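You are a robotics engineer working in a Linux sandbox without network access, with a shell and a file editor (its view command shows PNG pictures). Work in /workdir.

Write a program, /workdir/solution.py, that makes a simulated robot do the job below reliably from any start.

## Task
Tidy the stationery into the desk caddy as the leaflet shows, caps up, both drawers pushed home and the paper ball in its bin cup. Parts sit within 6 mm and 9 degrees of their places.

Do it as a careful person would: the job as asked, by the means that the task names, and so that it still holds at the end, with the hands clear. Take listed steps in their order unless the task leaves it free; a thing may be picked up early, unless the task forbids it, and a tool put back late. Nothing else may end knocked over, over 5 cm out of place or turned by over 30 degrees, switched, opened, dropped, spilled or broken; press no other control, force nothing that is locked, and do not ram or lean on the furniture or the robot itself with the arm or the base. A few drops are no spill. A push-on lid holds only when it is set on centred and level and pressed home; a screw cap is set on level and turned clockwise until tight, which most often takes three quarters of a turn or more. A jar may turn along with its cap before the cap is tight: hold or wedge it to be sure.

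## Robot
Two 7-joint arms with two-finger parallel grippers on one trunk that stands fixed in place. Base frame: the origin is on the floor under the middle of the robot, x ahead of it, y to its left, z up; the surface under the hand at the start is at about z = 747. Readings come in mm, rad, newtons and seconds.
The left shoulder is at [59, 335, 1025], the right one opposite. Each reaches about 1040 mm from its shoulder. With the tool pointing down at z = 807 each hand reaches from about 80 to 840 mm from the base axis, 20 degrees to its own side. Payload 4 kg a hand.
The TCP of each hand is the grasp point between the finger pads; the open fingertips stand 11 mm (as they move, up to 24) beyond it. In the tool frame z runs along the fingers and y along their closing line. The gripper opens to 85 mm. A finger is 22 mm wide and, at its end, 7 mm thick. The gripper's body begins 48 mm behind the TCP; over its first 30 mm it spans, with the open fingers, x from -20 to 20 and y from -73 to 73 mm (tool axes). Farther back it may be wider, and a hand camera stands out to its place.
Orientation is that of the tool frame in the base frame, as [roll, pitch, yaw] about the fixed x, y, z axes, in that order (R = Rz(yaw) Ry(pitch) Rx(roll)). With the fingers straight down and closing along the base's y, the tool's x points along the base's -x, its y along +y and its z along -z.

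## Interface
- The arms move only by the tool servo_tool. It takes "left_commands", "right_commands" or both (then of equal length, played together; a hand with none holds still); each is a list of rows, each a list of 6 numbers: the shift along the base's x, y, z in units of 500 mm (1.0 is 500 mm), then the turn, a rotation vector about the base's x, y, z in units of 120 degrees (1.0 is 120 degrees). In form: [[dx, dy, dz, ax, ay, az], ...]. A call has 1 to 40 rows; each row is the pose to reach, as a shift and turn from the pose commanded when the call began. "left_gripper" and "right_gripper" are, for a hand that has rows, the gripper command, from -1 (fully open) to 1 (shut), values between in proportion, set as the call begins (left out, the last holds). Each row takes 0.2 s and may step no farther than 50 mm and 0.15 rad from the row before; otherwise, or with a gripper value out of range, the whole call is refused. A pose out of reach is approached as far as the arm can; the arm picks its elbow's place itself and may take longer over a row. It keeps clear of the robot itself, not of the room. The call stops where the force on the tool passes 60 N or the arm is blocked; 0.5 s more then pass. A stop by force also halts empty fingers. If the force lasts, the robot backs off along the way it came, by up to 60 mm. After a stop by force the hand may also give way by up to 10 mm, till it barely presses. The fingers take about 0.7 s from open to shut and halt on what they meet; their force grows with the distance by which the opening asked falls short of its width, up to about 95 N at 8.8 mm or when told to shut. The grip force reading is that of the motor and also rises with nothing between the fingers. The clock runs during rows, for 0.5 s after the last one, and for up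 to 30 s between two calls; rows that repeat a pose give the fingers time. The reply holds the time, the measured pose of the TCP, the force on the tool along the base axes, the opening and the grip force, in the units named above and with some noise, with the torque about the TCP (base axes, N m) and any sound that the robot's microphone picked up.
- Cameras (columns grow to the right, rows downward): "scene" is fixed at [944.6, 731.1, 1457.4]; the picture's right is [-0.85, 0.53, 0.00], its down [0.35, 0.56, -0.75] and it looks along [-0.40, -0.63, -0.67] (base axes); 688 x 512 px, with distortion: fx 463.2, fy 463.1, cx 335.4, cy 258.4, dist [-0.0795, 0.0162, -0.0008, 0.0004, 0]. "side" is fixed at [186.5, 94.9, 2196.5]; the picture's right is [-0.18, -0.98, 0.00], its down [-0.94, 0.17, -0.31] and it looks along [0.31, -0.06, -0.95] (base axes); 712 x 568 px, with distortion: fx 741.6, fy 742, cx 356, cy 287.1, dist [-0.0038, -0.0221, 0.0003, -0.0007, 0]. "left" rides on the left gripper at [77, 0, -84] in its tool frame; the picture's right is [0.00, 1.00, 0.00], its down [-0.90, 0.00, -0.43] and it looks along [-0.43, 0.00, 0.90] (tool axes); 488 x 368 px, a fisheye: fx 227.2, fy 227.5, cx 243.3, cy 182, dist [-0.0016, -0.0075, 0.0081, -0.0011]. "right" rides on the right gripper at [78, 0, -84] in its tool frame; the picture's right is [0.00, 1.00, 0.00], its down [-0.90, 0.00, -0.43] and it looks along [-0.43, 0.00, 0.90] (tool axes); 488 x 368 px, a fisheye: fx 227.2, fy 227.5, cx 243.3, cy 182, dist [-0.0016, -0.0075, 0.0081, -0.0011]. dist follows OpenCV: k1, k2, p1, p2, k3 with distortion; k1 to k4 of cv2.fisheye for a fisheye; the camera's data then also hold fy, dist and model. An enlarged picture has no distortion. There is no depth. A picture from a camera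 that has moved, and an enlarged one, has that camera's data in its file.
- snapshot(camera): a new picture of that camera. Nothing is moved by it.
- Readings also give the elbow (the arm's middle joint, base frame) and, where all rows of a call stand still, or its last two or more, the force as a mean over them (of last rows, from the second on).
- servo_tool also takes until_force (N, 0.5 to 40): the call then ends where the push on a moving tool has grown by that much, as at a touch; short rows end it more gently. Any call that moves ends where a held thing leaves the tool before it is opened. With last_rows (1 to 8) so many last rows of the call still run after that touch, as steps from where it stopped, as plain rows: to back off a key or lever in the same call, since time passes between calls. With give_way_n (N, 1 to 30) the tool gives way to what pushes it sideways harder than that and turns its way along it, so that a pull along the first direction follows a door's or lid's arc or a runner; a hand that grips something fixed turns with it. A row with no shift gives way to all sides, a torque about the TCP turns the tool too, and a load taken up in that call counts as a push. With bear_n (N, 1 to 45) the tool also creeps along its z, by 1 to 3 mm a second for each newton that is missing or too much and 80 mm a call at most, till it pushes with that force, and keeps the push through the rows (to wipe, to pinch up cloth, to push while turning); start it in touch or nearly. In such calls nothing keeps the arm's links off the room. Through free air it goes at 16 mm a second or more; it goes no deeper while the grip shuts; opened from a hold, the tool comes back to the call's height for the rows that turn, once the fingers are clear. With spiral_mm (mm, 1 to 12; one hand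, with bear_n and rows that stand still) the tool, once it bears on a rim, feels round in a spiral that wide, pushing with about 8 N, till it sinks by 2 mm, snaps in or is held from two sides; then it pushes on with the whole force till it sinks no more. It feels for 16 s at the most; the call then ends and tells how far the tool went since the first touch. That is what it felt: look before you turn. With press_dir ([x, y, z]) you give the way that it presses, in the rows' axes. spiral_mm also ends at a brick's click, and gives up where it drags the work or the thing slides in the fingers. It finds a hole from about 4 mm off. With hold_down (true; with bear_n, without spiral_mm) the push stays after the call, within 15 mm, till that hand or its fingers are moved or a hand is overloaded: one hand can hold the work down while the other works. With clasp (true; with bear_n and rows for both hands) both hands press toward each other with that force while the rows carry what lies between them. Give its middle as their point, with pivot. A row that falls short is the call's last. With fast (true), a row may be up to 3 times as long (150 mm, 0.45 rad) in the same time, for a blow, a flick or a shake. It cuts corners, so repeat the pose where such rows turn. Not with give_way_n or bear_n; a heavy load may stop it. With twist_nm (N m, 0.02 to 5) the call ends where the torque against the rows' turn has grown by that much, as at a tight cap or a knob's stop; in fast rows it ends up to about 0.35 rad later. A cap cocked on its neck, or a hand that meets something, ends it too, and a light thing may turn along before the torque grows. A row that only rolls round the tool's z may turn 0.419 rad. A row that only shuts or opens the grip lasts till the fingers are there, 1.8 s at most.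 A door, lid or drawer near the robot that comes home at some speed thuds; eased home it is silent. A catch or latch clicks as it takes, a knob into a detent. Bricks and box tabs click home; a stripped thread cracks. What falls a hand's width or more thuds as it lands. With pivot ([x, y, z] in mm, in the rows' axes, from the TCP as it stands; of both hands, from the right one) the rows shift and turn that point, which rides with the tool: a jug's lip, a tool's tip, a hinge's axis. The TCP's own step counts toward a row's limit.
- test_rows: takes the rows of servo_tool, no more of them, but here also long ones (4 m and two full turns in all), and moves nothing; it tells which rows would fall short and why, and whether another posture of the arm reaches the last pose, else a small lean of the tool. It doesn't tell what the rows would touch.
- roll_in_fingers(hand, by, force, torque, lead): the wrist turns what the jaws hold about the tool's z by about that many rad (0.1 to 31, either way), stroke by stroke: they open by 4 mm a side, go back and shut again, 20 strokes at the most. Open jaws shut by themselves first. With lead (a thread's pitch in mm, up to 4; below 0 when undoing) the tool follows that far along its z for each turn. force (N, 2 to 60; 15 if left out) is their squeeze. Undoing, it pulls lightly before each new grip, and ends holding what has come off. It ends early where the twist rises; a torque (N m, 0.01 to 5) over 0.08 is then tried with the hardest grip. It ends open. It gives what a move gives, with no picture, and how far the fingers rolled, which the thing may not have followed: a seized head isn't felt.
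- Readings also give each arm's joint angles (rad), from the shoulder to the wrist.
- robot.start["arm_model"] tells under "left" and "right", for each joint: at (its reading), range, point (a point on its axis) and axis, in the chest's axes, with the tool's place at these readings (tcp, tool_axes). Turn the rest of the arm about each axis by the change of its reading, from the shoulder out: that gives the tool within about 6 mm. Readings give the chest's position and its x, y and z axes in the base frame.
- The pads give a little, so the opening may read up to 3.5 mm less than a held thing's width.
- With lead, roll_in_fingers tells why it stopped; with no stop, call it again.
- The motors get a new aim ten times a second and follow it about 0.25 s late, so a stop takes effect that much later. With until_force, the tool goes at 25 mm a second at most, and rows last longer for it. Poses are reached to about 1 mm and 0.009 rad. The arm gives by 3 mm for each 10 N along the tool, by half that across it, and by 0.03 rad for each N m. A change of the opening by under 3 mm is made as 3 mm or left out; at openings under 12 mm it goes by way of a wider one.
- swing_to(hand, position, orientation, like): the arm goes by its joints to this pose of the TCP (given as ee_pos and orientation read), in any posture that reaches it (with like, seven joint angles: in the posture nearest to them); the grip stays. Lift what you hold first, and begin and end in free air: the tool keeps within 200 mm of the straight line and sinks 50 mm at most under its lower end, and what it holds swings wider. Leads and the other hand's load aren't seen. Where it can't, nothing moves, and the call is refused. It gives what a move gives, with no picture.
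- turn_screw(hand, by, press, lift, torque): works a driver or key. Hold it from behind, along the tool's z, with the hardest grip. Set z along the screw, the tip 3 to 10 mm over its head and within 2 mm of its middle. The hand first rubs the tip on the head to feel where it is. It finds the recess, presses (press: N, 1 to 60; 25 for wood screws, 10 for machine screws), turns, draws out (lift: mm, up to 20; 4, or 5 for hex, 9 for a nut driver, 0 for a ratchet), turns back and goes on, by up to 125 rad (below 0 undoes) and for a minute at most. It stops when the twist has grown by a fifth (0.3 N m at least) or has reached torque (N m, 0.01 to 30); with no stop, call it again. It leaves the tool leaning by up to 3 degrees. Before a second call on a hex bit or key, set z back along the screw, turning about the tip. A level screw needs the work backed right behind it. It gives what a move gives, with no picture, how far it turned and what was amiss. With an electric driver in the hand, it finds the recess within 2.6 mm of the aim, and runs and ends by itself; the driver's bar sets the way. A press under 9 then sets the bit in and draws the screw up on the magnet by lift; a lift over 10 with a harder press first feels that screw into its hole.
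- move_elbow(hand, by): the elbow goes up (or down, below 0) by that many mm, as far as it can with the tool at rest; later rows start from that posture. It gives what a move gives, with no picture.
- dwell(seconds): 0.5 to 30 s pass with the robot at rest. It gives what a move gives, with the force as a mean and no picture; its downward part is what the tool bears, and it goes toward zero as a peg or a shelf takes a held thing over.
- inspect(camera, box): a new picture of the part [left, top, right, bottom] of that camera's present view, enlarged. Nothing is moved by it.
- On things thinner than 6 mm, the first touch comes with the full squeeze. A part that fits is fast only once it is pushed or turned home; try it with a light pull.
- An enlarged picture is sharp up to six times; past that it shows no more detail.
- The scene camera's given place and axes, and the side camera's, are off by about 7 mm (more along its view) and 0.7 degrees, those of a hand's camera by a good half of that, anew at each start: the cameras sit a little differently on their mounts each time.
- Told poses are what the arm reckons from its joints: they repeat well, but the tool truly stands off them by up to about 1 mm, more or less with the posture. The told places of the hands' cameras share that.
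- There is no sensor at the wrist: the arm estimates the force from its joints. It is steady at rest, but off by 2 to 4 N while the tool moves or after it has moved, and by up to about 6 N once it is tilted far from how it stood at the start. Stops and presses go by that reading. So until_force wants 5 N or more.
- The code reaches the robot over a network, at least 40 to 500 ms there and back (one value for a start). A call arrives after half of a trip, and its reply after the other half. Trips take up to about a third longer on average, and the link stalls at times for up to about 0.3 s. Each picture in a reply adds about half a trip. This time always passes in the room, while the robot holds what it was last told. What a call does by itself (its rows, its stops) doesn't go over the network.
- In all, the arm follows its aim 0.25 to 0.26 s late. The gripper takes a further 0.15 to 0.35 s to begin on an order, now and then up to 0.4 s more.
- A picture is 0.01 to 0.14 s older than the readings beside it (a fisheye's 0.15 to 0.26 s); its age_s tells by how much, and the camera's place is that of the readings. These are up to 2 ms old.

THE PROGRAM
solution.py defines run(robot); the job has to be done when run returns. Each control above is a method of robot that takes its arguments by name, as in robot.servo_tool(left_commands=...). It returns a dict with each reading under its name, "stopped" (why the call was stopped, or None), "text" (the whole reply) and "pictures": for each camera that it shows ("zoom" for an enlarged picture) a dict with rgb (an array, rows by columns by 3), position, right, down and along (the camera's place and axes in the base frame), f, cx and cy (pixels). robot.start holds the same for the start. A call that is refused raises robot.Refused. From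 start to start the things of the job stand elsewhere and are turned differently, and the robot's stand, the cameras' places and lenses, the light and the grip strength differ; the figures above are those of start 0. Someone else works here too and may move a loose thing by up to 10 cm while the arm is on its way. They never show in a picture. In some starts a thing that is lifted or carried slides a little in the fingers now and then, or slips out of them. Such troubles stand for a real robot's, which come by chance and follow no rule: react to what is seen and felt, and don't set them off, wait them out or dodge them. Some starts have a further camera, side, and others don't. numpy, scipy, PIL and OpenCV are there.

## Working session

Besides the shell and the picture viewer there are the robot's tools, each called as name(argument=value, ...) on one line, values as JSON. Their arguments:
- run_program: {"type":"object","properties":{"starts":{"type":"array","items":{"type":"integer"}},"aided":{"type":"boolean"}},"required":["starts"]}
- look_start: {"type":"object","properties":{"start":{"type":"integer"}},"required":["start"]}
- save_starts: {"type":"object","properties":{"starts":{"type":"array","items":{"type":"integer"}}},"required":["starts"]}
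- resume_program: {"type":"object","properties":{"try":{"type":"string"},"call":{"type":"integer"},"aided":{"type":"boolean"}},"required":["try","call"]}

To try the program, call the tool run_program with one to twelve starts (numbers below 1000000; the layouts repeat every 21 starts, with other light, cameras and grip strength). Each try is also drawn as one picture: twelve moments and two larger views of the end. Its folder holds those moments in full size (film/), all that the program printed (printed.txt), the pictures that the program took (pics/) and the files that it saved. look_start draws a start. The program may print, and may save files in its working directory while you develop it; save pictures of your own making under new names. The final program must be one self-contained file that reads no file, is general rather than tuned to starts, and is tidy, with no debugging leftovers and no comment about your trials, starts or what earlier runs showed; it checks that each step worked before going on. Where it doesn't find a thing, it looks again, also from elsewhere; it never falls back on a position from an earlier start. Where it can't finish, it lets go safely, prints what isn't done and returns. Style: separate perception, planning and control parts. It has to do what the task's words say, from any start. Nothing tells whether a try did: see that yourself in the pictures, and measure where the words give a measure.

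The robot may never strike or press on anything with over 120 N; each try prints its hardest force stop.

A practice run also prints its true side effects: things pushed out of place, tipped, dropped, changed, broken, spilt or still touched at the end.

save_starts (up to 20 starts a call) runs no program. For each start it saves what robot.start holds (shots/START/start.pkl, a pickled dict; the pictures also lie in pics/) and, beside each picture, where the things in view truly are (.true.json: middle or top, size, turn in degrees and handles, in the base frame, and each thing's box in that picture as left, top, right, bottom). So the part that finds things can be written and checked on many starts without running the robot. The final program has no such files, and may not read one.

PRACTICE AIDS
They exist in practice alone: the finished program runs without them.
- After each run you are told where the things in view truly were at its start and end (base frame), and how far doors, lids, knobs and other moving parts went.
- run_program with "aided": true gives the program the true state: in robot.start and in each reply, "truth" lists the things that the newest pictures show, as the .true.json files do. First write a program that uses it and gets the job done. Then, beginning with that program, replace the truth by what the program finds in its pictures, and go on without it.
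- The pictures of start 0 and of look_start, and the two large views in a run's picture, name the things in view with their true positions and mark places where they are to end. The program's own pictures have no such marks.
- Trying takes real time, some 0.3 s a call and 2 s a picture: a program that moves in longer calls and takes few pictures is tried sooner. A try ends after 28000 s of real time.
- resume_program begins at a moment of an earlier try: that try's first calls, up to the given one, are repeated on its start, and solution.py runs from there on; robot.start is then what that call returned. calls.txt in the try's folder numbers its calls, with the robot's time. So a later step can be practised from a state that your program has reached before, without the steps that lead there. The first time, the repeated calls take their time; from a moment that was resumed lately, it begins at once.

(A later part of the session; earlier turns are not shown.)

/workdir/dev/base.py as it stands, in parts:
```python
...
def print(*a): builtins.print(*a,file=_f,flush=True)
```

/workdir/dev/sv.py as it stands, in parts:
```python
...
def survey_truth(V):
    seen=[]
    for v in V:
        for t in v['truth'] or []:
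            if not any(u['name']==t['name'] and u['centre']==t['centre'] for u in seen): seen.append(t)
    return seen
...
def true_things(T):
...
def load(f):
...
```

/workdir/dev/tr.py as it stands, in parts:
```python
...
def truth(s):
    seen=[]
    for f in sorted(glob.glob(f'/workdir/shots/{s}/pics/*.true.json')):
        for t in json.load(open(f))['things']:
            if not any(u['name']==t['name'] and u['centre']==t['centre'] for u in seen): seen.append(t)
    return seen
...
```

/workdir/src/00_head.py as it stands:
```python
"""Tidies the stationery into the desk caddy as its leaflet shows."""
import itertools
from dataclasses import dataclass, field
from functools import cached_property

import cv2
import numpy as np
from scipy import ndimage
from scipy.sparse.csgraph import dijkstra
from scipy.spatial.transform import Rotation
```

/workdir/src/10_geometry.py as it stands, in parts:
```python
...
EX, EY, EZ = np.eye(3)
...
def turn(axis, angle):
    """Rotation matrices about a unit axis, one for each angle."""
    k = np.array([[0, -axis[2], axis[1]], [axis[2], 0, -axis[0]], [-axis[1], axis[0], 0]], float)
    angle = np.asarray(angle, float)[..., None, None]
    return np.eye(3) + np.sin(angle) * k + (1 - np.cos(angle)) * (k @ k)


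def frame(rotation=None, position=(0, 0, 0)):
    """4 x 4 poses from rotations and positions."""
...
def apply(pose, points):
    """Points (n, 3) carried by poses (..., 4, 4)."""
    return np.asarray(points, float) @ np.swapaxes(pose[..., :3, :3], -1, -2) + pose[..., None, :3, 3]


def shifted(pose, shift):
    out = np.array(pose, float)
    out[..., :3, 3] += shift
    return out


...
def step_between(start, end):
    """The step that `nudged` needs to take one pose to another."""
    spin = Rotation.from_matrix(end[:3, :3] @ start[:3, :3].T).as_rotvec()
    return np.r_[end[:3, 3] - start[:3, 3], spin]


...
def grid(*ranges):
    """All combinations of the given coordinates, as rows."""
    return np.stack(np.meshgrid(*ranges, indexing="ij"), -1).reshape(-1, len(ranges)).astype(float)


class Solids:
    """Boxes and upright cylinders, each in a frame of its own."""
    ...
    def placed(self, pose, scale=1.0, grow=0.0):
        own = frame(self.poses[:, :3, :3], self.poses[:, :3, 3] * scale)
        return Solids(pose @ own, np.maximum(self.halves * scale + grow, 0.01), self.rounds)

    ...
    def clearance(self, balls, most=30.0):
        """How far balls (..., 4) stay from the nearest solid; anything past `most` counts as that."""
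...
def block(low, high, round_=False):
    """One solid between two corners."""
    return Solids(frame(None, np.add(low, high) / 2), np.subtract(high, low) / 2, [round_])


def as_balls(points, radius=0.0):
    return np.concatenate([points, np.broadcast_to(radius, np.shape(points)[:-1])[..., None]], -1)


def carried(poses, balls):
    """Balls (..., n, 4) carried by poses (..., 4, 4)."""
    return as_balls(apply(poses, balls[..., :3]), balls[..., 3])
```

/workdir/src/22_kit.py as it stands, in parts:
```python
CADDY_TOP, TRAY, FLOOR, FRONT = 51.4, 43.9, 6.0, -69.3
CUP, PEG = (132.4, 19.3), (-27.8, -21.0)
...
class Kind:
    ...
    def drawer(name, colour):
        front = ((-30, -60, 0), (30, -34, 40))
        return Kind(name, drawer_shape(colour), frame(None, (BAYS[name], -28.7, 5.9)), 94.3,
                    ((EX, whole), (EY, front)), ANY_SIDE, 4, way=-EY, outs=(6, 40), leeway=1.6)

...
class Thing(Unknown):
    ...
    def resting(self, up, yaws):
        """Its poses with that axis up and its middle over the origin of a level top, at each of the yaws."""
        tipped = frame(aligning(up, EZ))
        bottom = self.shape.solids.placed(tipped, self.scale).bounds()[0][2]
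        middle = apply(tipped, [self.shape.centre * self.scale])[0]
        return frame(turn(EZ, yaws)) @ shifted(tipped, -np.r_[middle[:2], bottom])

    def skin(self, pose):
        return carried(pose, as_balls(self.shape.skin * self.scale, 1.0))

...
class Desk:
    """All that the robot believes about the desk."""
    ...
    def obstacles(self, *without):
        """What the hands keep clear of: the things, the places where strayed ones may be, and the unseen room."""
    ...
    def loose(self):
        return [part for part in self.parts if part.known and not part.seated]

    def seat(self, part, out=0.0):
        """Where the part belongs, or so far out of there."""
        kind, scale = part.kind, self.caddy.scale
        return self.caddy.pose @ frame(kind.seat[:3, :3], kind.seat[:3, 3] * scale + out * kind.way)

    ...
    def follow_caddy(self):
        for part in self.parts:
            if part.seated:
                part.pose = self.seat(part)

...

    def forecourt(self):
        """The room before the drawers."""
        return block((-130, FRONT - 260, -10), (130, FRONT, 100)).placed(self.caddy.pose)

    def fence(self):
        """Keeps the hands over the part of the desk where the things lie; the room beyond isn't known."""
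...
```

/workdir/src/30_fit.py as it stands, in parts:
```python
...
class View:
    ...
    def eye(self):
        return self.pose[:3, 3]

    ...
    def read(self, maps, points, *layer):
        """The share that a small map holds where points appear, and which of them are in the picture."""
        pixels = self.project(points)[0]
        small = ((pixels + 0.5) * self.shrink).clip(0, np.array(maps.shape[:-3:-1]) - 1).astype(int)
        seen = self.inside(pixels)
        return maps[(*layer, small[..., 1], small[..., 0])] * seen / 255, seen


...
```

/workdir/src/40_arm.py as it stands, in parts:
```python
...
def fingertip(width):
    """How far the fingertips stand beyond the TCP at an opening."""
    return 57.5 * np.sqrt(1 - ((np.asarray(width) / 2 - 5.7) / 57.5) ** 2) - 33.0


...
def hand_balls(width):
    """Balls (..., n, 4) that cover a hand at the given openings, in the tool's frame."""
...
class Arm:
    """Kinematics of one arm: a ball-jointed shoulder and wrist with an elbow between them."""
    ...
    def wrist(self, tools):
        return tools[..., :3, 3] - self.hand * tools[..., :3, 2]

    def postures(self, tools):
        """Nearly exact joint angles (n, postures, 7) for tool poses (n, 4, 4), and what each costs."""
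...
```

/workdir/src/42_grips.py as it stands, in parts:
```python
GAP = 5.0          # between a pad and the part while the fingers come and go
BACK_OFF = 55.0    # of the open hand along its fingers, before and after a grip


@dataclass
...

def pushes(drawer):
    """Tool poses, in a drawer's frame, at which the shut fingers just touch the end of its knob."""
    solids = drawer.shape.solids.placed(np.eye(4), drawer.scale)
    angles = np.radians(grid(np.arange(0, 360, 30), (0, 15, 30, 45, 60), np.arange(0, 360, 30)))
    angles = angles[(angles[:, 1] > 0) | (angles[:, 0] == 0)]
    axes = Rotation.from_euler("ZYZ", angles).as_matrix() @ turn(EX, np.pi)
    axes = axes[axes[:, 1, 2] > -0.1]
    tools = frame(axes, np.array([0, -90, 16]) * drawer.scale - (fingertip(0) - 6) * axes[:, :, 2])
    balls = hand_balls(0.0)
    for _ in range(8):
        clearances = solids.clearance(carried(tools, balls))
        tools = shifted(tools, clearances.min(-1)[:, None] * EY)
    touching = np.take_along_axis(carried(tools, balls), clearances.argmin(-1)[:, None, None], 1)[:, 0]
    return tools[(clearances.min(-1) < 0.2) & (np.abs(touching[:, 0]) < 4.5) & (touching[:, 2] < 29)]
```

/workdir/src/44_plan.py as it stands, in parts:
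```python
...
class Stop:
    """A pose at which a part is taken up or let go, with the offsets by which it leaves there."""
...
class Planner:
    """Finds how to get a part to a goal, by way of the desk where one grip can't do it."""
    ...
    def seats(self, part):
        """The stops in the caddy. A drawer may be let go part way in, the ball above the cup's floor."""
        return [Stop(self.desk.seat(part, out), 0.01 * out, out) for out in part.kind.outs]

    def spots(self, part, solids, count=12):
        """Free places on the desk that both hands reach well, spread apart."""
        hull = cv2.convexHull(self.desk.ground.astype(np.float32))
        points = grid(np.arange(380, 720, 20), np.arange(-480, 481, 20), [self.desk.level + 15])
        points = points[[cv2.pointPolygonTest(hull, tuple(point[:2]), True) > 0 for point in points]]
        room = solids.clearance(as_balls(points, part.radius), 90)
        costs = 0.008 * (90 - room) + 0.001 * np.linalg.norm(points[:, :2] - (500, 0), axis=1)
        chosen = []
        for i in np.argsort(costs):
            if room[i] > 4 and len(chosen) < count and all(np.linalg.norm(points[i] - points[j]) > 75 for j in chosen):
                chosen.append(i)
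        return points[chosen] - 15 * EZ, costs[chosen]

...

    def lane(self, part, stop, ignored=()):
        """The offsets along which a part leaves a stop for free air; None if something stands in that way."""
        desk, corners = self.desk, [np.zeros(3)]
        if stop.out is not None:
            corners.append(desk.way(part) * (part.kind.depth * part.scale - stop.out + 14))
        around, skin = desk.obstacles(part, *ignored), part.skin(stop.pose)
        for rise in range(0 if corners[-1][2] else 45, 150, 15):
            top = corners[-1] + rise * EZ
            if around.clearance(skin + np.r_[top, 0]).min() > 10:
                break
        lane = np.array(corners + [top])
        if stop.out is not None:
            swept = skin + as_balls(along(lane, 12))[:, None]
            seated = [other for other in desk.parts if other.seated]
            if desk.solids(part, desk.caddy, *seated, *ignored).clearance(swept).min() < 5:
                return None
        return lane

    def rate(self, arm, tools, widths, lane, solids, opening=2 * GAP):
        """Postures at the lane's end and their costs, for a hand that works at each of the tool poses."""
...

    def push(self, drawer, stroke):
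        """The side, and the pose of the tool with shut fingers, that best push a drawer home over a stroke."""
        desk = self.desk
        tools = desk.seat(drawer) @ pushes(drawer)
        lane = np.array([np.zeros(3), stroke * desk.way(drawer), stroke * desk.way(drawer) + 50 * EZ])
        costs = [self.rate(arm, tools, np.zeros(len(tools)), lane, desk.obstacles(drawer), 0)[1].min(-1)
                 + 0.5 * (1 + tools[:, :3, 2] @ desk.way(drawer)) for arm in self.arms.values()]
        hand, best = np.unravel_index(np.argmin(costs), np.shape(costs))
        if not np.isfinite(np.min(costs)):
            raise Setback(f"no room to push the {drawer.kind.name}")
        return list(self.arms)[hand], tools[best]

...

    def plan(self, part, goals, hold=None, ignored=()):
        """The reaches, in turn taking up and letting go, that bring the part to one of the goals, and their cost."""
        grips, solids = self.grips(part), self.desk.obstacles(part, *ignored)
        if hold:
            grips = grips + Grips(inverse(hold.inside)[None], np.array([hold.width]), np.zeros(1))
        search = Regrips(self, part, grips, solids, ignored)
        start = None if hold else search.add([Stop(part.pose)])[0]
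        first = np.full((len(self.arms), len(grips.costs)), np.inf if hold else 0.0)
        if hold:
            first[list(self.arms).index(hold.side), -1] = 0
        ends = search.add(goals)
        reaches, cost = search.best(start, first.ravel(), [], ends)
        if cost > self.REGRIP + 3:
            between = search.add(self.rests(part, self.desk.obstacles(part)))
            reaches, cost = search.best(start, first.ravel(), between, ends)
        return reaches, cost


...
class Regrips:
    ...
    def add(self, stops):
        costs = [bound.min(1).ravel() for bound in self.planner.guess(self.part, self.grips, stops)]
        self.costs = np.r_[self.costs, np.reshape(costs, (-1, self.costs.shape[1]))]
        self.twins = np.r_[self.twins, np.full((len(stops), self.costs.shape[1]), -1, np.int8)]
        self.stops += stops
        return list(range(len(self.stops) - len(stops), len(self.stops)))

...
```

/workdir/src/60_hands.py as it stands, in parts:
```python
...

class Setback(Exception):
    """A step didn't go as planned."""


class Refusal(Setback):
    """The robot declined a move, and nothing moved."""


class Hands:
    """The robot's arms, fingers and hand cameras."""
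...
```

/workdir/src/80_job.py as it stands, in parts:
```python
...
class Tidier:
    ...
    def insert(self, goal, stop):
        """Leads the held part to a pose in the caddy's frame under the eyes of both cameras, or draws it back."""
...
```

```bash
cd /workdir
python3 - <<'E'
import re
def sub(path, old, new):
    s=open(path).read(); assert s.count(old)==1,(path,old[:60],s.count(old)); open(path,'w').write(s.replace(old,new))
# exceptions move to the head
sub('src/60_hands.py','''class Setback(Exception):
    """A step didn't go as planned."""


class Refusal(Setback):
    """The robot declined a move, and nothing moved."""


''','')
open('src/00_head.py','a').write('''

class Setback(Exception):
    """A step didn't go as planned."""


class Refusal(Setback):
    """The robot declined a move, and nothing moved."""
''')
sub('src/42_grips.py','''    axes = axes[axes[:, 1, 2] > -0.1]
''','''    axes = axes[axes[:, 1, 2] > -0.55]
''')
sub('src/42_grips.py','''    return tools[(clearances.min(-1) < 0.2) & (np.abs(touching[:, 0]) < 4.5) & (touching[:, 2] < 29)]
''','''    on_knob = (np.abs(touching[:, 0]) < 4.5) & (touching[:, 1] < -52 * drawer.scale)
    return tools[(clearances.min(-1) < 0.2) & on_knob]


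def cup_grips(caddy):
    """Tool poses, in the caddy's frame, that pinch the wall of its cup."""
    spin, lean, roll = np.radians(grid(np.arange(0, 360, 30), (-30, -15, 0, 15, 30), (0, 180))).T
    axes = turn(EZ, spin) @ turn(EY, lean) @ turn(EX, np.pi) @ turn(EZ, roll)
    return frame(axes, (np.r_[CUP, 94] + 40.3 * turn(EZ, spin)[:, :, 1]) * caddy.scale)
''')
sub('src/22_kit.py','''    def forecourt(self):
        """The room before the drawers."""
        return block((-130, FRONT - 260, -10), (130, FRONT, 100)).placed(self.caddy.pose)
''','''    def footprint(self, pose):
        """The room that the caddy takes at a pose, with what the drawers need before it until they are in."""
        ahead = 20 if all(part.seated for part in self.parts if part.kind.slides) else 135
        solids = block((-90, FRONT, -10), (90, -FRONT, 100)) + block((-62, FRONT - ahead, -10), (62, FRONT, 100))
        solids += block(np.r_[np.subtract(CUP, 42), -10], np.r_[np.add(CUP, 42), 100], True)
        return solids.placed(pose, self.caddy.scale)
''')
s=open('src/44_plan.py').read()
a=s.index('    def spots('); b=s.index('    def lane(')
s=s[:a]+'''    def spots(self, part, shunned, count=12):
        """Free places on the desk that both hands reach well, spread apart and away from the shunned solids."""
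        desk = self.desk
        hull = cv2.convexHull(desk.ground.astype(np.float32))
        points = grid(np.arange(360, 760, 20), np.arange(-540, 541, 20), [desk.level + 15])
        points = points[[cv2.pointPolygonTest(hull, tuple(point[:2]), True) > -30 for point in points]]
        room, apart = (solids.clearance(as_balls(points, part.radius), most)
                       for solids, most in ((desk.obstacles(part), 90), (shunned, 120)))
        costs = 0.008 * (90 - room) + 0.02 * (120 - apart) + 0.001 * np.linalg.norm(points[:, :2] - (500, 0), axis=1)
        chosen = []
        for i in np.argsort(costs):
            spread = all(np.linalg.norm(points[i] - points[j]) > 75 for j in chosen)
            if min(room[i], apart[i]) > 4 and len(chosen) < count and spread:
                chosen.append(i)
        return points[chosen] - 15 * EZ, costs[chosen]

    def rests(self, part, shunned=Solids()):
        """The stops at which a part may be set down on the desk."""
        kind, stops = part.kind, []
        spots, costs = self.spots(part, shunned)
        level = kind.slides and part.pose[2, 2] > 0.9
        for rank, up in enumerate(kind.ups[:1 if level else kind.steady]):
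            count = 12 // min(kind.turns, 12) if abs(up[2]) else 12
            for pose in part.resting(up, np.arange(count) * np.pi / 6):
                stops += [Stop(shifted(pose, spot), cost + 0.3 * (rank > 0)) for spot, cost in zip(spots, costs)]
        return stops

'''+s[b:]
a=s.index('    def push('); b=s.index('    def plan(')
s=s[:a]+'''    def push(self, drawer, stroke, ignored=()):
        """The cost, the side and the pose of the tool with shut fingers that best push a drawer home over a stroke."""
        desk = self.desk
        tools, way = desk.seat(drawer) @ pushes(drawer), desk.way(drawer)
        lane = np.array([np.zeros(3), stroke * way, stroke * way + 50 * EZ])
        costs = [self.rate(arm, tools, np.zeros(len(tools)), lane, desk.obstacles(drawer, *ignored), 0)[1].min(-1)
                 + 1.5 * np.abs(0.3 + tools[:, :3, 2] @ way) for arm in self.arms.values()]
        hand, best = np.unravel_index(np.argmin(costs), np.shape(costs))
        return np.min(costs), list(self.arms)[hand], tools[best]

    def effort(self, part, ignored=()):
        """What it would cost to get a part into its seat if the ignored parts weren't there."""
        reaches, cost = self.plan(part, self.seats(part), ignored=ignored)
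        if reaches and part.kind.slides:
            cost += self.push(part, reaches[-1].stop.out + 12, ignored)[0]
        return cost

    def blockers(self, part):
        """The fewest loose parts that have to go before a part can get to its seat; None if that doesn't help."""
        if np.isfinite(self.effort(part)):
            return []
        mouth = self.desk.seat(part, 100)[:3, 3]
        going = sorted((other for other in self.desk.loose() if other is not part),
                       key=lambda other: -min(np.linalg.norm(other.middle - site) for site in (mouth, part.middle)))
        cost = self.effort(part, going)
        if not np.isfinite(cost):
            return None
        for other in list(going):
            fewer = [each for each in going if each is not other]
            if self.effort(part, fewer) <= cost + self.REGRIP + 1:
                going = fewer
        return going[::-1]

    def awkwardness(self, poses):
        """By how many mm the work at the caddy would be too far off, or too near the leaflet, at each of the poses."""
        desk = self.desk
        points = apply(poses, np.r_[grid((-75, 75), (-45, 45), [50]), grid((-30, 30), [FRONT - 90], [20])])
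        shoulders = np.array([arm.shoulder for arm in self.arms.values()])
        spans = np.linalg.norm(points[:, :, None, :2] - shoulders[:, :2], axis=-1)
        room = (desk.leaflet + desk.unseen).clearance(as_balls(points), 130)
        return np.max([spans.min(-1) - 800, spans.max(-1) - 960, 125 - room], (0, 2))

    def haul(self):
        """The poses through which to drag the caddy to a handier place, by the least way and past the fewest parts."""
        desk, caddy = self.desk, self.desk.caddy
        cup = apply(caddy.pose, [np.r_[CUP, 0] * caddy.scale])[0]
        moves = grid(np.arange(-240, 81, 20), np.arange(-200, 201, 20), [0], np.radians(np.arange(-90, 91, 10)))
        moves = moves[:, None] * np.linspace(0, 1, 7)[:, None]
        paths = frame(turn(EZ, moves[..., 3]), cup + moves[..., :3]) @ shifted(caddy.pose, -cup)
        costs = np.linalg.norm(apply(paths[:, -1], [caddy.shape.centre])[:, 0] - caddy.middle, axis=1) / 50
        costs += 2 * np.abs(moves[:, -1, 3]) + self.awkwardness(paths[:, -1]).clip(0) / 8
        best = np.argsort(costs)[:120]
        costs = costs[best] + [1.5 * len(self.swept(path)[1]) for path in paths[best]]
        return paths[best[costs.argmin()]]

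    def swept(self, path):
        """The room that the caddy needs along a path, and the loose parts that lie in it."""
        solids = sum((self.desk.caddy.shape.solids.placed(pose, self.desk.caddy.scale) for pose in path[1:]),
                     self.desk.footprint(path[-1]))
        return solids, [part for part in self.desk.loose() if solids.clearance(part.skin(part.pose), 9).min() < 8]

    def handle(self, path):
        """The side, and the tool's pose in the caddy's frame, that best drag the caddy along a path."""
        desk, grips = self.desk, cup_grips(self.desk.caddy)
        riding, widths = [part for part in desk.parts if part.seated], np.full(len(grips), CUP_WALL)
        lane, costs = np.array([np.zeros(3), 10 * EZ]), []
        for arm in self.arms.values():
            rated = [self.rate(arm, pose @ grips, widths, lane, desk.obstacles(desk.caddy, *riding[:99 * i]))
                     for i, pose in enumerate(path[::3])]
            joints, strains = (np.array(column) for column in zip(*rated))
            costs.append(np.min(strains.max(0) + 0.3 * np.ptp(joints, axis=0).max(-1) ** 2, -1) + grips[:, 2, 2])
        if not np.isfinite(np.min(costs)):
            raise Setback("no hand can drag the caddy")
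        hand, best = np.unravel_index(np.argmin(costs), np.shape(costs))
        return list(self.arms)[hand], grips[best]

'''+s[b:]
s=s.replace('''        grips, solids = self.grips(part), self.desk.obstacles(part, *ignored)
        if hold:''','''        if not goals:
            return None, np.inf
        grips, solids = self.grips(part), self.desk.obstacles(part, *ignored)
        if hold:''').replace("self.rests(part, self.desk.obstacles(part))","self.rests(part)")
open('src/44_plan.py','w').write(s)
sub('src/42_grips.py','''BACK_OFF = 55.0    # of the open hand along its fingers, before and after a grip
''','''BACK_OFF = 55.0    # of the open hand along its fingers, before and after a grip
CUP_WALL = 12.0    # the room between the pads that the cup's curved wall needs
''')
E
cat > dev/t_plan.py <<'E'
exec(open('/workdir/dev/sv.py').read())
from tr import truth
def world(n):
    T=truth(n); st=pickle.load(open(f'/workdir/shots/{n}/start.pkl','rb')); th,Z,s=true_things(T)
    d=Desk(); d.level=Z
    for t in [d.caddy]+d.parts:
        u=th.get(t.kind.name)
        if u is not None: t.pose,t.scale,t.known=u.pose,s,True
    f=f'/workdir/runs/011_start{n+42}/views.pkl'
    L=[t for t in (survey_truth(pickle.load(open(f,'rb'))) if os.path.exists(f) else T) if 'leaflet' in t['name']]
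    if L:
        L=L[0]; R=turn(EZ,np.radians(L['yaw'])); w=L['size'][0]/2+30
        d.leaflet=block((-w,-10,-180),(w,340,4)).placed(frame(R@turn(EX,np.radians(60)),np.r_[L['centre'][:2],Z]-R[:,1]*L['size'][1]/2))
    d.fence()
    return d,{h:Arm(h,st) for h in('left','right')}
def desc(r): return f"{r.side[0]}{np.degrees(np.arccos(-r.tool[2,2])):.0f}"
def aside(P,b,shun):
    R,c=P.plan(b,P.rests(b,shun))
    if R: b.pose=R[-1].stop.pose
    return f' [{b.kind.name[:5]} {c:.1f}]'
if __name__=='__main__':
  for n in map(int,sys.argv[1:]):
    d,arms=world(n); P=Planner(arms,d); line=f'{n} awk {P.awkwardness(d.caddy.pose[None])[0]:.0f}:'; t0=time.time()
    for p in d.parts:
        if not p.known: line+=f' {p.kind.name[:5]}?'; continue
        B=P.blockers(p)
        if B is None:
            path=P.haul(); sol,B=P.swept(path); m=d.caddy.middle
            for b in B: line+=aside(P,b,sol)
            side,g=P.handle(path); d.caddy.pose=path[-1]; d.follow_caddy(); d.fence()
            line+=f' HAUL({p.kind.name[:5]}) {side} {(d.caddy.middle-m)[:2].round()} {np.degrees(step_between(path[0],path[-1])[5]):.0f} awk {P.awkwardness(d.caddy.pose[None])[0]:.0f} ({time.time()-t0:.0f}s)'
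            B=P.blockers(p) or []
        for b in B: line+=aside(P,b,d.footprint(d.caddy.pose)+p.solids())
        R,c=P.plan(p,P.seats(p))
        if c>3.4 or p.kind.slides: line+=f" {p.kind.name[:5]} {c:.1f} "+('>'.join(desc(r) for r in R)+f'/w{R[-1].width:.0f}' if R else '')+';'
        if p.kind.slides and R: line+=f' push {P.push(p,R[-1].stop.out+12)[0]:.1f}'
        p.pose=d.seat(p); p.seated=True
    print(line,f'({time.time()-t0:.0f}s)',flush=True)
E
cat dev/lib.py; export OMP_NUM_THREADS=1; (timeout 560 python3 dev/t_plan.py 20 13 4 5 7 8 > /tmp/p1.txt 2>&1 &) ; timeout 560 python3 dev/t_plan.py 16 6 9 10 > /tmp/p2.txt 2>&1; sleep 20; cat /tmp/p1.txt /tmp/p2.txt
```

```text
import sys,glob,pickle,os,time
sys.path.insert(0,'/workdir/dev')
_parts=sorted(glob.glob('/workdir/src/*.py'))
for _p in _parts: exec(compile(open(_p).read(),_p,'exec'))
np.set_printoptions(precision=2,suppress=True,linewidth=170)
def draw(view,things,others=Solids(),k=1,gain=True):
    im=view.image[:,:,::-1].copy()
    if gain: im=255*(im/np.percentile(im,99.5)).clip(0,1)**0.7
    im=cv2.resize(im.astype(np.uint8),None,fx=k,fy=k,interpolation=cv2.INTER_CUBIC)
    for t in things:
        m=Match(t,view,sum((u.solids(1.0) for u in things if u is not t),others),3)
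        if not len(m.points): continue
        near=(m.strength*np.exp(-0.5*(m.offsets/np.maximum(1,.45*m.fineness)[:,None])**2)).max(1)
        for p,n in zip(m.pixels,near): cv2.circle(im,tuple(int(round(x*16)) for x in (p+.5)*k-.5),14,(0,255,0) if n>0.4 else (0,0,255),-1,cv2.LINE_AA,4)
    return im
def fitdims(build,x0,things,views,doubts,prior=2.0,rounds=(3,2,1.2,.8,.5,.5),free=None):
    """alternate pose fits and Gauss-Newton on the shape's dimensions (dict name->value)"""
    x=dict(x0); names=[n for n in x if free is None or n in free]
    cols={};count=len(names)
    for u,d in doubts.items(): cols[u]=slice(count,count+d.shape[1]); count+=d.shape[1]
    change=np.zeros(count)
    for reach in rounds:
      for it in range(3):
        sh=build(x); alts=[build({**x,n:x[n]+1e-4}) for n in names]
        N=np.eye(count); b=-change.copy()
        for t in things:
          t.shape=sh
          for v in views:
            w=max(.7,.5*reach*v.focal/v.project(t.pose[:3,3])[1]); m=Match(t,v,Solids(),2.5*w)
            if len(m.points)<4: continue
            world,miss,wt=m.pull(w); g=m.gradient(world); rows=np.zeros((len(world),count))
            for u,blk in _effects(m,world):
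                if u in doubts: rows[:,cols[u]]=blk@doubts[u]
            for i,a in enumerate(alts):
                if len(a.edges)!=len(sh.edges): continue
                t.shape=a; p=outline(t,v.pose[:3,3])[0][m.index]; t.shape=sh
                rows[:,i]=np.sum(g*((p-m.points)@t.pose[:3,:3].T*t.scale),1)/1e-4*prior
            wt=wt/(0.5+w**2+(0.4*m.fineness)**2); N+=rows.T@(rows*wt[:,None]); b+=rows.T@(wt*miss)
        st=np.linalg.solve(N,b); change+=st
        for i,n in enumerate(names): x[n]+=st[i]*prior
        for u,d in doubts.items():
            mv=d@st[cols[u]]; u.pose,u.scale=nudged(u.pose,mv[:6]),u.scale*(1+mv[6])
    for t in things: t.shape=build(x)
    sd=np.sqrt(np.diag(np.linalg.inv(N)))[:len(names)]*prior
    print(' '.join(f'{n}={x[n]:.2f}'+(f'(±{e:.1f})' if e>0.15 else '') for n,e in zip(names,sd)))
    return x
class T0(Unknown):
    def __init__(s,shape,pose,scale): Unknown.__init__(s,pose,scale); s.shape=shape
    def solids(s,grow=0.): return s.shape.solids.placed(s.pose,s.scale,grow)
NOBALLS=np.zeros((0,4))
20 awk 154: [paste 0.8] HAUL(grey ) right [-132.  -74.] 30 awk 4 (1s) grey  1.3 l30>l30/w54; push 0.1 black 0.9 r15>r15/w19; push 0.1 punch 4.5 l45>l45>r15>r15/w35; stapl 5.9 l15>l75>l45>l45/w21; (5s)
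13 awk 48: HAUL(grey ) left [-16. -44.] -10 awk 5 (1s) [memo  1.1] grey  1.6 r15>r15/w55; push 1.8 black 1.6 r30>r30/w55; push 2.7 stapl 4.4 l15>l75>r0>r0/w21; (9s)
4 awk 4: grey  0.9 r0>r0/w53; push 0.1 [punch 3.4] black 0.9 r0>r0/w18; push 0.1 punch 4.6 r30>r60>r30>r30/w55; stapl 5.4 l0>l90>r30>r30/w20; (6s)
5 awk 41: [paper 1.2] [paste 1.4] grey  0.9 r0>r0/w55; push 0.1 black 1.1 r15>r15/w19; push 0.1 stapl 5.8 l15>l15>r45>r45/w21; (7s)
7 awk -5: grey  0.9 l15>l15/w53; push 0.1 black 0.9 r15>r15/w53; push 0.1 punch 4.4 l30>l60>l15>l15/w54; stapl 4.2 l45>l45>l15>l15/w20; (5s)
16 awk 119: [black 1.5] [corre 1.2] HAUL(grey ) right [-160.  -80.] 0 awk -3 (1s) grey  1.4 l15>l15/w54; push 0.1 black 1.0 l15>l15/w54; push 0.1 punch 4.4 l45>l45>r15>r15/w35; stapl 5.7 l0>l90>l45>l45/w21; (6s)
6 awk 14: [paste 1.3] HAUL(grey ) right [-15.  -3.] -10 awk 2 (1s) grey  1.4 r15>r15/w52; push 1.7 black 1.6 r30>r30/w52; push 2.3 stapl 3.5 r45>r45/w20; (4s)
9 awk -5: [paper 1.2] grey  0.9 r15>r15/w56; push 0.1 black 2.2 r45>r45/w19; push 0.1 memo  5.3 l45>l45>l15>l15/w35; (5s)
10 awk -5: grey  1.7 r15>r15/w19; push 0.1 black 2.9 r30>r30/w56; push 0.1 memo  4.4 r45>r45/w35; stapl 4.3 l30>l60>r0>r0/w21; (4s)
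```

```bash
cd /workdir && cat > /tmp/l.py <<'E'
import sys
sys.path.insert(0,'/workdir/dev')
__name__='x'
exec(open('/workdir/dev/t_plan.py').read())
for n in (6,13):
    d,arms=world(n); P=Planner(arms,d); p=d.parts[0]; L=d.loose()
    R,c=P.plan(p,P.seats(p),ignored=[x for x in L if x is not p]); print(n,c,[ (desc(r),r.stop.out,r.tool[:3,3].round()) for r in R or []])
    G=pushes(p); print(len(G), np.unique(G[:,1,2].round(2),return_counts=True))
    tools=d.seat(p)@G
    for a in arms.values():
        print(a.side,a.shoulder,a.reach,np.sort(np.linalg.norm(a.wrist(tools)-a.shoulder,axis=1))[:20].round())
    for s in (0,18,52): print(s,P.push(p,s,L)[:2])
E
OMP_NUM_THREADS=1 python3 /tmp/l.py
```

```text
6 1.5721198320388794 [('r30', None, array([641.,  51., 800.])), ('r30', 40, array([ 788., -216.,  806.]))]
358 (array([-0.5 , -0.43, -0.35, -0.26, -0.25, -0.22, -0.13,  0.  ,  0.13,  0.22,  0.25,  0.26,  0.35,  0.43,  0.5 ,  0.61,  0.71,  0.75,  0.87]), array([ 6, 12,  4, 12,  8, 20, 20, 84, 20, 16, 16, 12, 20, 40, 12, 20, 12, 12, 12]))
left [  59.93  335.3  1024.8 ] 729.111885848569 [704. 704. 758. 758. 760. 760. 760. 760. 765. 765. 766. 766. 767. 767. 767. 767. 768. 768. 768. 768.]
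right [  60.01 -335.46 1024.8 ] 729.1188492264935 [585. 585. 586. 586. 586. 586. 599. 599. 601. 601. 602. 602. 621. 621. 622. 622. 623. 623. 633. 633.]
0 (np.float64(1.4945212442920763), 'right')
18 (np.float64(1.973461273942382), 'right')
52 (np.float64(inf), 'left')
13 1.8441402912139893 [('r30', None, array([346., 223., 785.])), ('r30', 40, array([779., -88., 791.]))]
348 (array([-0.5 , -0.43, -0.35, -0.26, -0.25, -0.22, -0.13,  0.  ,  0.13,  0.22,  0.25,  0.26,  0.35,  0.43,  0.5 ,  0.61,  0.71,  0.75,  0.87]), array([ 6, 12,  4, 12,  8, 20, 20, 78, 20, 16, 16, 12, 20, 40, 12, 16, 12, 12, 12]))
left [  59.99  335.41 1024.7 ] 729.07408854766 [632. 632. 677. 677. 678. 678. 679. 679. 689. 689. 692. 692. 709. 711. 711. 711. 711. 715. 715. 716.]
right [  59.98 -335.39 1024.7 ] 729.1946553808696 [609. 609. 610. 610. 610. 610. 612. 612. 613. 613. 614. 614. 629. 629. 656. 656. 657. 657. 658. 658.]
0 (np.float64(1.7372382555672756), 'right')
18 (np.float64(inf), 'left')
52 (np.float64(inf), 'left')
```

```bash
cd /workdir && cat > /tmp/l.py <<'E'
import sys
sys.path.insert(0,'/workdir/dev')
__name__='x'
exec(open('/workdir/dev/t_plan.py').read())
for n in (13,):
    d,arms=world(n); P=Planner(arms,d); p=d.parts[0]; L=d.loose()
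    G=pushes(p); tools=d.seat(p)@G; a=arms['right']; way=d.way(p)
    for i in np.flatnonzero(G[:,1,2]<-0.2):
        t=tools[i]; sol=d.obstacles(*L)
        rooms=[sol.clearance(carried(shifted(t,s*way),hand_balls(0.))).min() for s in (0,18,52)]
        sp=[np.linalg.norm(a.wrist(shifted(t,s*way))-a.shoulder) for s in (0,18,52)]
        c=[a.postures(shifted(t,s*way)[None])[1].min() for s in (0,18,52)]
        print(G[i,:3,2].round(2),G[i,:3,1].round(2),G[i,:3,3].round(),np.round(rooms,1),np.round(sp),np.round(c,1))
E
OMP_NUM_THREADS=1 python3 /tmp/l.py
```

```text
[-0.43 -0.25 -0.87] [ 0.5  -0.87  0.  ] [  8. -67.  32.] [-4.4  6.6 12. ] [734. 750. 781.] [inf inf inf]
[-0.43 -0.25 -0.87] [ 0.9  -0.06 -0.43] [  8. -64.  32.] [-1.9 14.8 30. ] [731. 747. 778.] [inf inf inf]
[-0.43 -0.25 -0.87] [-0.5   0.87  0.  ] [  8. -67.  32.] [-4.4  8.6 30. ] [734. 750. 781.] [inf inf inf]
[-0.43 -0.25 -0.87] [-0.9   0.06  0.43] [  8. -64.  32.] [-1.9 14.8 11.2] [731. 747. 778.] [inf inf inf]
[-0.61 -0.35 -0.71] [ 0.78 -0.13 -0.61] [ 11. -63.  29.] [-20.7 -18.7  -1. ] [730. 746. 775.] [inf inf inf]
[-0.61 -0.35 -0.71] [-0.78  0.13  0.61] [ 11. -63.  29.] [-10.    3.9  -4.4] [730. 746. 775.] [inf inf inf]
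[-0.13 -0.22 -0.97] [ 0.87 -0.5   0.  ] [  2. -65.  34.] [-1.4 14.7 30. ] [705. 722. 754.] [0.1 0.6 inf]
[-0.13 -0.22 -0.97] [ 0.99 -0.01 -0.13] [  2. -64.  34.] [-0.1 16.8 30. ] [704. 721. 753.] [0.1 0.7 inf]
[-0.13 -0.22 -0.97] [ 0.85  0.47 -0.22] [  2. -65.  34.] [-2.  13.5 30. ] [705. 722. 754.] [0.4 0.9 inf]
[-0.13 -0.22 -0.97] [-0.01  0.97 -0.22] [  2. -68.  34.] [-3.7  8.7 30. ] [708. 725. 757.] [0.2 0.8 inf]
[-0.13 -0.22 -0.97] [-0.51  0.85 -0.13] [  2. -67.  34.] [-2.  10.3 30. ] [707. 724. 756.] [0.2 0.8 inf]
[-0.13 -0.22 -0.97] [-0.87  0.5   0.  ] [  2. -65.  34.] [-1.4 14.7 30. ] [705. 722. 754.] [0.1 0.6 inf]
[-0.13 -0.22 -0.97] [-0.99  0.01  0.13] [  2. -64.  34.] [-0.1 16.8 30. ] [704. 721. 753.] [0.1 0.6 inf]
[-0.13 -0.22 -0.97] [-0.85 -0.47  0.22] [  2. -65.  34.] [-2.  13.5 30. ] [705. 722. 754.] [0.1 0.6 inf]
[-0.13 -0.22 -0.97] [ 0.01 -0.97  0.22] [  2. -68.  34.] [-3.7  8.7 30. ] [708. 725. 757.] [0.2 0.8 inf]
[-0.13 -0.22 -0.97] [ 0.51 -0.85  0.13] [  2. -67.  34.] [-2.  10.3 30. ] [707. 724. 756.] [0.2 0.8 inf]
[-0.25 -0.43 -0.87] [ 0.97 -0.06 -0.25] [  5. -65.  32.] [-4.8 10.2 10.3] [656. 672. 704.] [0.  0.  0.1]
[-0.25 -0.43 -0.87] [ 0.81  0.4  -0.43] [  5. -66.  32.] [-9.5  2.2 23.3] [657. 674. 705.] [0.1 0.2 0.3]
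[-0.25 -0.43 -0.87] [-0.53  0.81 -0.25] [  5. -67.  32.] [-9.4  2.4 20.7] [658. 674. 706.] [0.  0.  0.1]
[-0.25 -0.43 -0.87] [-0.97  0.06  0.25] [  5. -65.  32.] [-4.8 10.2 27.7] [656. 672. 704.] [0.  0.  0.1]
[-0.25 -0.43 -0.87] [-0.81 -0.4   0.43] [  5. -66.  32.] [-9.5  2.2 25.1] [657. 674. 705.] [0.  0.  0.1]
[-0.25 -0.43 -0.87] [ 0.53 -0.81  0.25] [  5. -67.  32.] [-9.4  2.4 12. ] [658. 674. 706.] [0.  0.  0.1]
[ 0.   -0.26 -0.97] [ 1. -0.  0.] [ -0. -64.  34.] [-0.5 15.9 30. ] [682. 699. 732.] [0.1 0.2 inf]
[ 0.   -0.26 -0.97] [ 0.87  0.48 -0.13] [ -0. -64.  34.] [-2.7 12.9 30. ] [682. 700. 733.] [0.3 0.4 inf]
[ 0.   -0.26 -0.97] [ 0.5   0.84 -0.22] [ -0. -67.  34.] [-3.6  9.  30. ] [685. 702. 735.] [0.  0.1 inf]
[-0.   -0.26 -0.97] [ 0.    0.97 -0.26] [  0. -68.  34.] [-4.5  7.7 30. ] [686. 703. 736.] [0.  0.1 inf]
[-0.   -0.26 -0.97] [-0.5   0.84 -0.22] [  0. -67.  34.] [-3.6  9.  30. ] [685. 702. 735.] [0.  0.1 inf]
[-0.   -0.26 -0.97] [-0.87  0.48 -0.13] [  0. -64.  34.] [-2.7 12.9 30. ] [682. 700. 733.] [0.  0.1 inf]
[-0.   -0.26 -0.97] [-1.  0.  0.] [  0. -64.  34.] [-0.5 15.9 30. ] [682. 699. 732.] [0.  0.1 inf]
[-0.   -0.26 -0.97] [-0.87 -0.48  0.13] [  0. -64.  34.] [-2.7 12.9 30. ] [682. 700. 733.] [0.  0.1 inf]
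[-0.   -0.26 -0.97] [-0.5  -0.84  0.22] [  0. -67.  34.] [-3.6  9.  30. ] [685. 702. 735.] [0.  0.1 inf]
[-0.   -0.26 -0.97] [-0.   -0.97  0.26] [  0. -68.  34.] [-4.5  7.7 30. ] [686. 703. 736.] [0.  0.1 inf]
[ 0.   -0.26 -0.97] [ 0.5  -0.84  0.22] [ -0. -67.  34.] [-3.6  9.  30. ] [685. 702. 735.] [0.  0.1 inf]
[ 0.   -0.26 -0.97] [ 0.87 -0.48  0.13] [ -0. -64.  34.] [-2.7 12.9 30. ] [682. 700. 733.] [0.  0.1 inf]
[ 0.   -0.5  -0.87] [ 1. -0.  0.] [ -0. -65.  32.] [-5.5  6.1  1.7] [609. 627. 659.] [0. 0. 0.]
[ 0.   -0.5  -0.87] [ 0.87  0.43 -0.25] [ -0. -66.  32.] [-8.8  4.1 11.8] [610. 627. 660.] [0.1 0.2 0.2]
[-0.   -0.5  -0.87] [-0.87  0.43 -0.25] [  0. -66.  32.] [-8.8  4.1 26.2] [610. 627. 660.] [0. 0. 0.]
[-0.   -0.5  -0.87] [-1.  0.  0.] [  0. -65.  32.] [-5.5 10.  25. ] [609. 627. 659.] [0. 0. 0.]
[-0.   -0.5  -0.87] [-0.87 -0.43  0.25] [  0. -66.  32.] [-8.8  4.1 26.2] [610. 627. 660.] [0. 0. 0.]
[ 0.   -0.5  -0.87] [ 0.87 -0.43  0.25] [ -0. -66.  32.] [-8.8  4.1 19.2] [610. 627. 660.] [0. 0. 0.]
[ 0.13 -0.22 -0.97] [0.87 0.5  0.  ] [ -2. -65.  34.] [-1.4 14.7 30. ] [684. 701. 735.] [0.2 0.3 inf]
[ 0.13 -0.22 -0.97] [ 0.51  0.85 -0.13] [ -2. -67.  34.] [-2.  10.3 30. ] [686. 704. 737.] [0.  0.1 inf]
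[ 0.13 -0.22 -0.97] [ 0.01  0.97 -0.22] [ -2. -68.  34.] [-3.7  8.7 30. ] [687. 705. 738.] [0.  0.1 inf]
[ 0.13 -0.22 -0.97] [-0.85  0.47 -0.22] [ -2. -65.  34.] [-2.  13.5 30. ] [684. 701. 735.] [0.  0.1 inf]
[ 0.13 -0.22 -0.97] [-0.99 -0.01 -0.13] [ -2. -64.  34.] [-0.1 16.8 30. ] [683. 701. 734.] [0.  0.1 inf]
[ 0.13 -0.22 -0.97] [-0.87 -0.5   0.  ] [ -2. -65.  34.] [-1.4 14.7 30. ] [684. 701. 735.] [0.  0.1 inf]
[ 0.13 -0.22 -0.97] [-0.51 -0.85  0.13] [ -2. -67.  34.] [-2.  10.3 30. ] [686. 704. 737.] [0.  0.1 inf]
[ 0.13 -0.22 -0.97] [-0.01 -0.97  0.22] [ -2. -68.  34.] [-3.7  8.7 30. ] [687. 705. 738.] [0.  0.1 inf]
[ 0.13 -0.22 -0.97] [ 0.85 -0.47  0.22] [ -2. -65.  34.] [-2.  13.5 30. ] [684. 701. 735.] [0.  0.1 inf]
[ 0.13 -0.22 -0.97] [0.99 0.01 0.13] [ -2. -64.  34.] [-0.1 16.8 30. ] [683. 701. 734.] [0.2 0.3 inf]
[ 0.25 -0.43 -0.87] [ 0.53  0.81 -0.25] [ -5. -67.  32.] [-9.4  2.4 20.7] [614. 631. 665.] [0. 0. 0.]
[ 0.25 -0.43 -0.87] [-0.81  0.4  -0.43] [ -5. -66.  32.] [-9.5  2.2 25.1] [613. 631. 664.] [0. 0. 0.]
[ 0.25 -0.43 -0.87] [-0.97 -0.06 -0.25] [ -5. -65.  32.] [-4.8 10.2 27.7] [612. 629. 663.] [0. 0. 0.]
[ 0.25 -0.43 -0.87] [-0.53 -0.81  0.25] [ -5. -67.  32.] [-9.4  2.4 20.7] [614. 631. 665.] [0. 0. 0.]
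[ 0.25 -0.43 -0.87] [ 0.81 -0.4   0.43] [ -5. -66.  32.] [-9.5  2.2 22.8] [613. 631. 664.] [0. 0. 0.]
[ 0.25 -0.43 -0.87] [0.97 0.06 0.25] [ -5. -65.  32.] [-4.8 10.2 12. ] [612. 629. 663.] [0.1 0.1 0.2]
[ 0.43 -0.25 -0.87] [0.5  0.87 0.  ] [ -8. -67.  32.] [-4.4  8.6 30. ] [665. 683. 717.] [0.  0.  0.4]
[ 0.43 -0.25 -0.87] [-0.9  -0.06 -0.43] [ -8. -64.  32.] [-1.9 14.8 30. ] [662. 680. 713.] [0.  0.  0.3]
[ 0.43 -0.25 -0.87] [-0.5  -0.87  0.  ] [ -8. -67.  32.] [-4.4  8.6 30. ] [665. 683. 717.] [0.  0.  0.4]
[ 0.43 -0.25 -0.87] [0.9  0.06 0.43] [ -8. -64.  32.] [-1.9 14.8 26.1] [662. 680. 713.] [0.3 0.3 0.6]
[ 0.61 -0.35 -0.71] [-0.78 -0.13 -0.61] [-11. -63.  29.] [-9.2  7.7 13.5] [629. 647. 681.] [0. 0. 0.]
[ 0.61 -0.35 -0.71] [0.78 0.13 0.61] [-11. -63.  29.] [-9.2 -0.5 -0.5] [629. 647. 681.] [0. 0. 0.]
```

```bash
cd /workdir && python3 - <<'E'
s=open('src/42_grips.py').read()
a=s.index('def pushes('); b=s.index('    balls = hand_balls(0.0)')
s=s[:a]+'''def pushes(drawer):
    """Tool poses, in a drawer's frame, at which the shut fingers just touch the end of its knob."""
    solids = drawer.shape.solids.placed(np.eye(4), drawer.scale)
    choices = grid(np.arange(0, 360, 30), (0, 15, 22, 30, 45, 60), np.arange(0, 360, 30), (16, 27))
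    choices = choices[(choices[:, 1] > 0) | (choices[:, 0] == 0)]
    axes = Rotation.from_euler("ZYZ", choices[:, :3], degrees=True).as_matrix() @ turn(EX, np.pi)
    pads = (choices[:, 3:] * EZ - 90 * EY) * drawer.scale
    tools = frame(axes, pads - (fingertip(0) - 6) * axes[:, :, 2])[axes[:, 1, 2] > -0.4]
'''+s[b:]
open('src/42_grips.py','w').write(s)
s=open('src/44_plan.py').read()
s=s.replace('''        tools, way = desk.seat(drawer) @ pushes(drawer), desk.way(drawer)
''','''        tools, way = desk.seat(drawer) @ pushes(drawer), desk.way(drawer)
        heights = tools[:, 2, 3] + fingertip(0) * tools[:, 2, 2] - desk.level
''').replace('''                 + 1.5 * np.abs(0.3 + tools[:, :3, 2] @ way) for arm''','''                 + 1.5 * np.abs(0.3 + tools[:, :3, 2] @ way) + 0.03 * heights for arm''')
open('src/44_plan.py','w').write(s)
E
export OMP_NUM_THREADS=1; (timeout 560 python3 dev/t_plan.py 0 1 2 3 4 5 6 7 8 9 10 > /tmp/p1.txt 2>&1 &) ; timeout 560 python3 dev/t_plan.py 11 12 13 14 15 16 17 18 19 20 > /tmp/p2.txt 2>&1; sleep 10; cat /tmp/p1.txt /tmp/p2.txt
```

```text
0 awk 52: grey  1.3 l0>l0/w52; push 0.5 black 0.9 r15>r15/w52; push 0.5 punch 4.3 r45>r45>l30>l30/w53; stapl 4.4 r45>r45>l30>l30/w20; (5s)
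1 awk -5: grey  0.9 l15>l15/w55; push 0.6 black 2.2 r15>r15/w19; push 0.6 punch 4.8 l15>l75>r30>r30/w57; stapl 4.2 l30>l60>l15>l15/w21; (6s)
2 awk 61: [corre 1.3] grey  0.9 r15>r15/w55; push 0.6 black 0.9 r15>r15/w19; push 0.6 punch 4.7 l15>l75>r30>r30/w56; stapl 4.4 l15>l75>r30>r30/w21; (7s)
3 awk -5: grey  1.0 r15>r15/w56; push 0.6 black 0.9 r15>r15/w56; push 0.6 punch 4.3 l45>l45>l30>l30/w57; stapl 4.8 l15>l75>l15>l15/w21; (5s)
4 awk 4: grey  0.9 r0>r0/w53; push 0.6 [punch 3.4] black 0.9 r0>r0/w18; push 0.6 punch 4.6 r30>r60>r30>r30/w55; stapl 5.4 l0>l90>r30>r30/w20; (7s)
5 awk 41: [paper 1.2] [paste 1.4] grey  0.9 r0>r0/w55; push 0.6 black 1.1 r15>r15/w19; push 0.6 stapl 5.8 l15>l15>r45>r45/w21; (9s)
6 awk 14: grey  2.3 r30>r30/w52; push 2.0 [paste 1.4] black 1.6 r30>r30/w52; push 2.1 stapl 3.5 r45>r45/w20; (5s)
7 awk -5: grey  0.9 l15>l15/w53; push 0.5 black 0.9 r15>r15/w53; push 0.5 punch 4.4 l30>l60>l15>l15/w54; stapl 4.2 l45>l45>l15>l15/w20; (6s)
8 awk -5: [paper 1.5] grey  2.1 l30>l30/w19; push 0.6 [paste 1.0] black 1.4 r30>r30/w56; push 0.6 stapl 4.7 l15>l75>l0>l0/w21; (13s)
9 awk -5: [paper 1.2] grey  0.9 r15>r15/w56; push 0.6 black 2.2 r45>r45/w19; push 0.6 memo  5.3 l45>l45>l15>l15/w35; (7s)
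10 awk -5: grey  1.7 r15>r15/w19; push 0.6 black 2.9 r30>r30/w56; push 0.6 memo  4.4 r45>r45/w35; stapl 4.3 l30>l60>r0>r0/w21; (5s)
11 awk -5: [black 0.8] grey  0.8 l0>l0/w55; push 0.6 black 0.9 r0>r0/w55; push 0.6 (7s)
12 awk -5: grey  0.8 l0>l0/w56; push 0.6 black 0.9 r15>r15/w19; push 0.6 punch 5.0 l15>l15>l75>l15/w58; stapl 4.5 l15>l75>l15>l15/w22; (12s)
13 awk 48: grey  1.8 r30>r30/w55; push 2.3 black 1.8 r30>r30/w55; push 2.6 stapl 4.6 l15>l75>r0>r0/w21; (7s)
14 awk 37: [black 0.4] grey  0.9 l15>l15/w56; push 0.6 black 0.8 r0>r0/w56; push 0.6 punch 4.3 l15>l75>r15>r15/w57; stapl 4.0 l45>l45>r15>r15/w21; (8s)
15 awk 17: [black 1.2] grey  0.8 r0>r0/w52; push 0.5 [paper 0.8] black 1.1 r15>r15/w52; push 0.5 stapl 4.9 l0>l90>r15>r15/w20; (10s)
16 awk 119: [black 1.5] [corre 1.2] HAUL(grey ) right [-160.  -80.] 0 awk -3 (1s) grey  1.4 l15>l15/w54; push 0.6 black 1.0 l15>l15/w54; push 0.6 punch 4.4 l45>l45>r15>r15/w35; stapl 5.7 l0>l90>l45>l45/w21; (6s)
17 awk 43: [stapl 0.7] [memo  1.4] grey  1.0 r15>r15/w55; push 0.6 black 3.2 r30>r30/w19; push 0.6 punch 5.2 l45>l45>r30>r30/w56; memo  4.8 r15>r15>r45>r45/w35; stapl 4.8 l15>l75>r30>r30/w21; (9s)
18 awk -5: [memo  1.5] grey  1.0 r15>r15/w19; push 0.6 black 1.2 r15>r15/w19; push 0.6 (6s)
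19 awk 33: grey  1.2 l15>l15/w54; push 0.5 black 0.9 r15>r15/w18; push 0.5 punch 4.5 l30>l60>r30>r30/w35; stapl 6.5 l0>l90>r45>r45/w21; (5s)
20 awk 154: [paste 0.8] HAUL(grey ) right [-132.  -74.] 30 awk 4 (1s) grey  1.3 l30>l30/w54; push 0.6 black 0.9 r15>r15/w19; push 0.6 punch 4.5 l45>l45>r15>r15/w35; stapl 5.9 l15>l75>l45>l45/w21; (6s)
```

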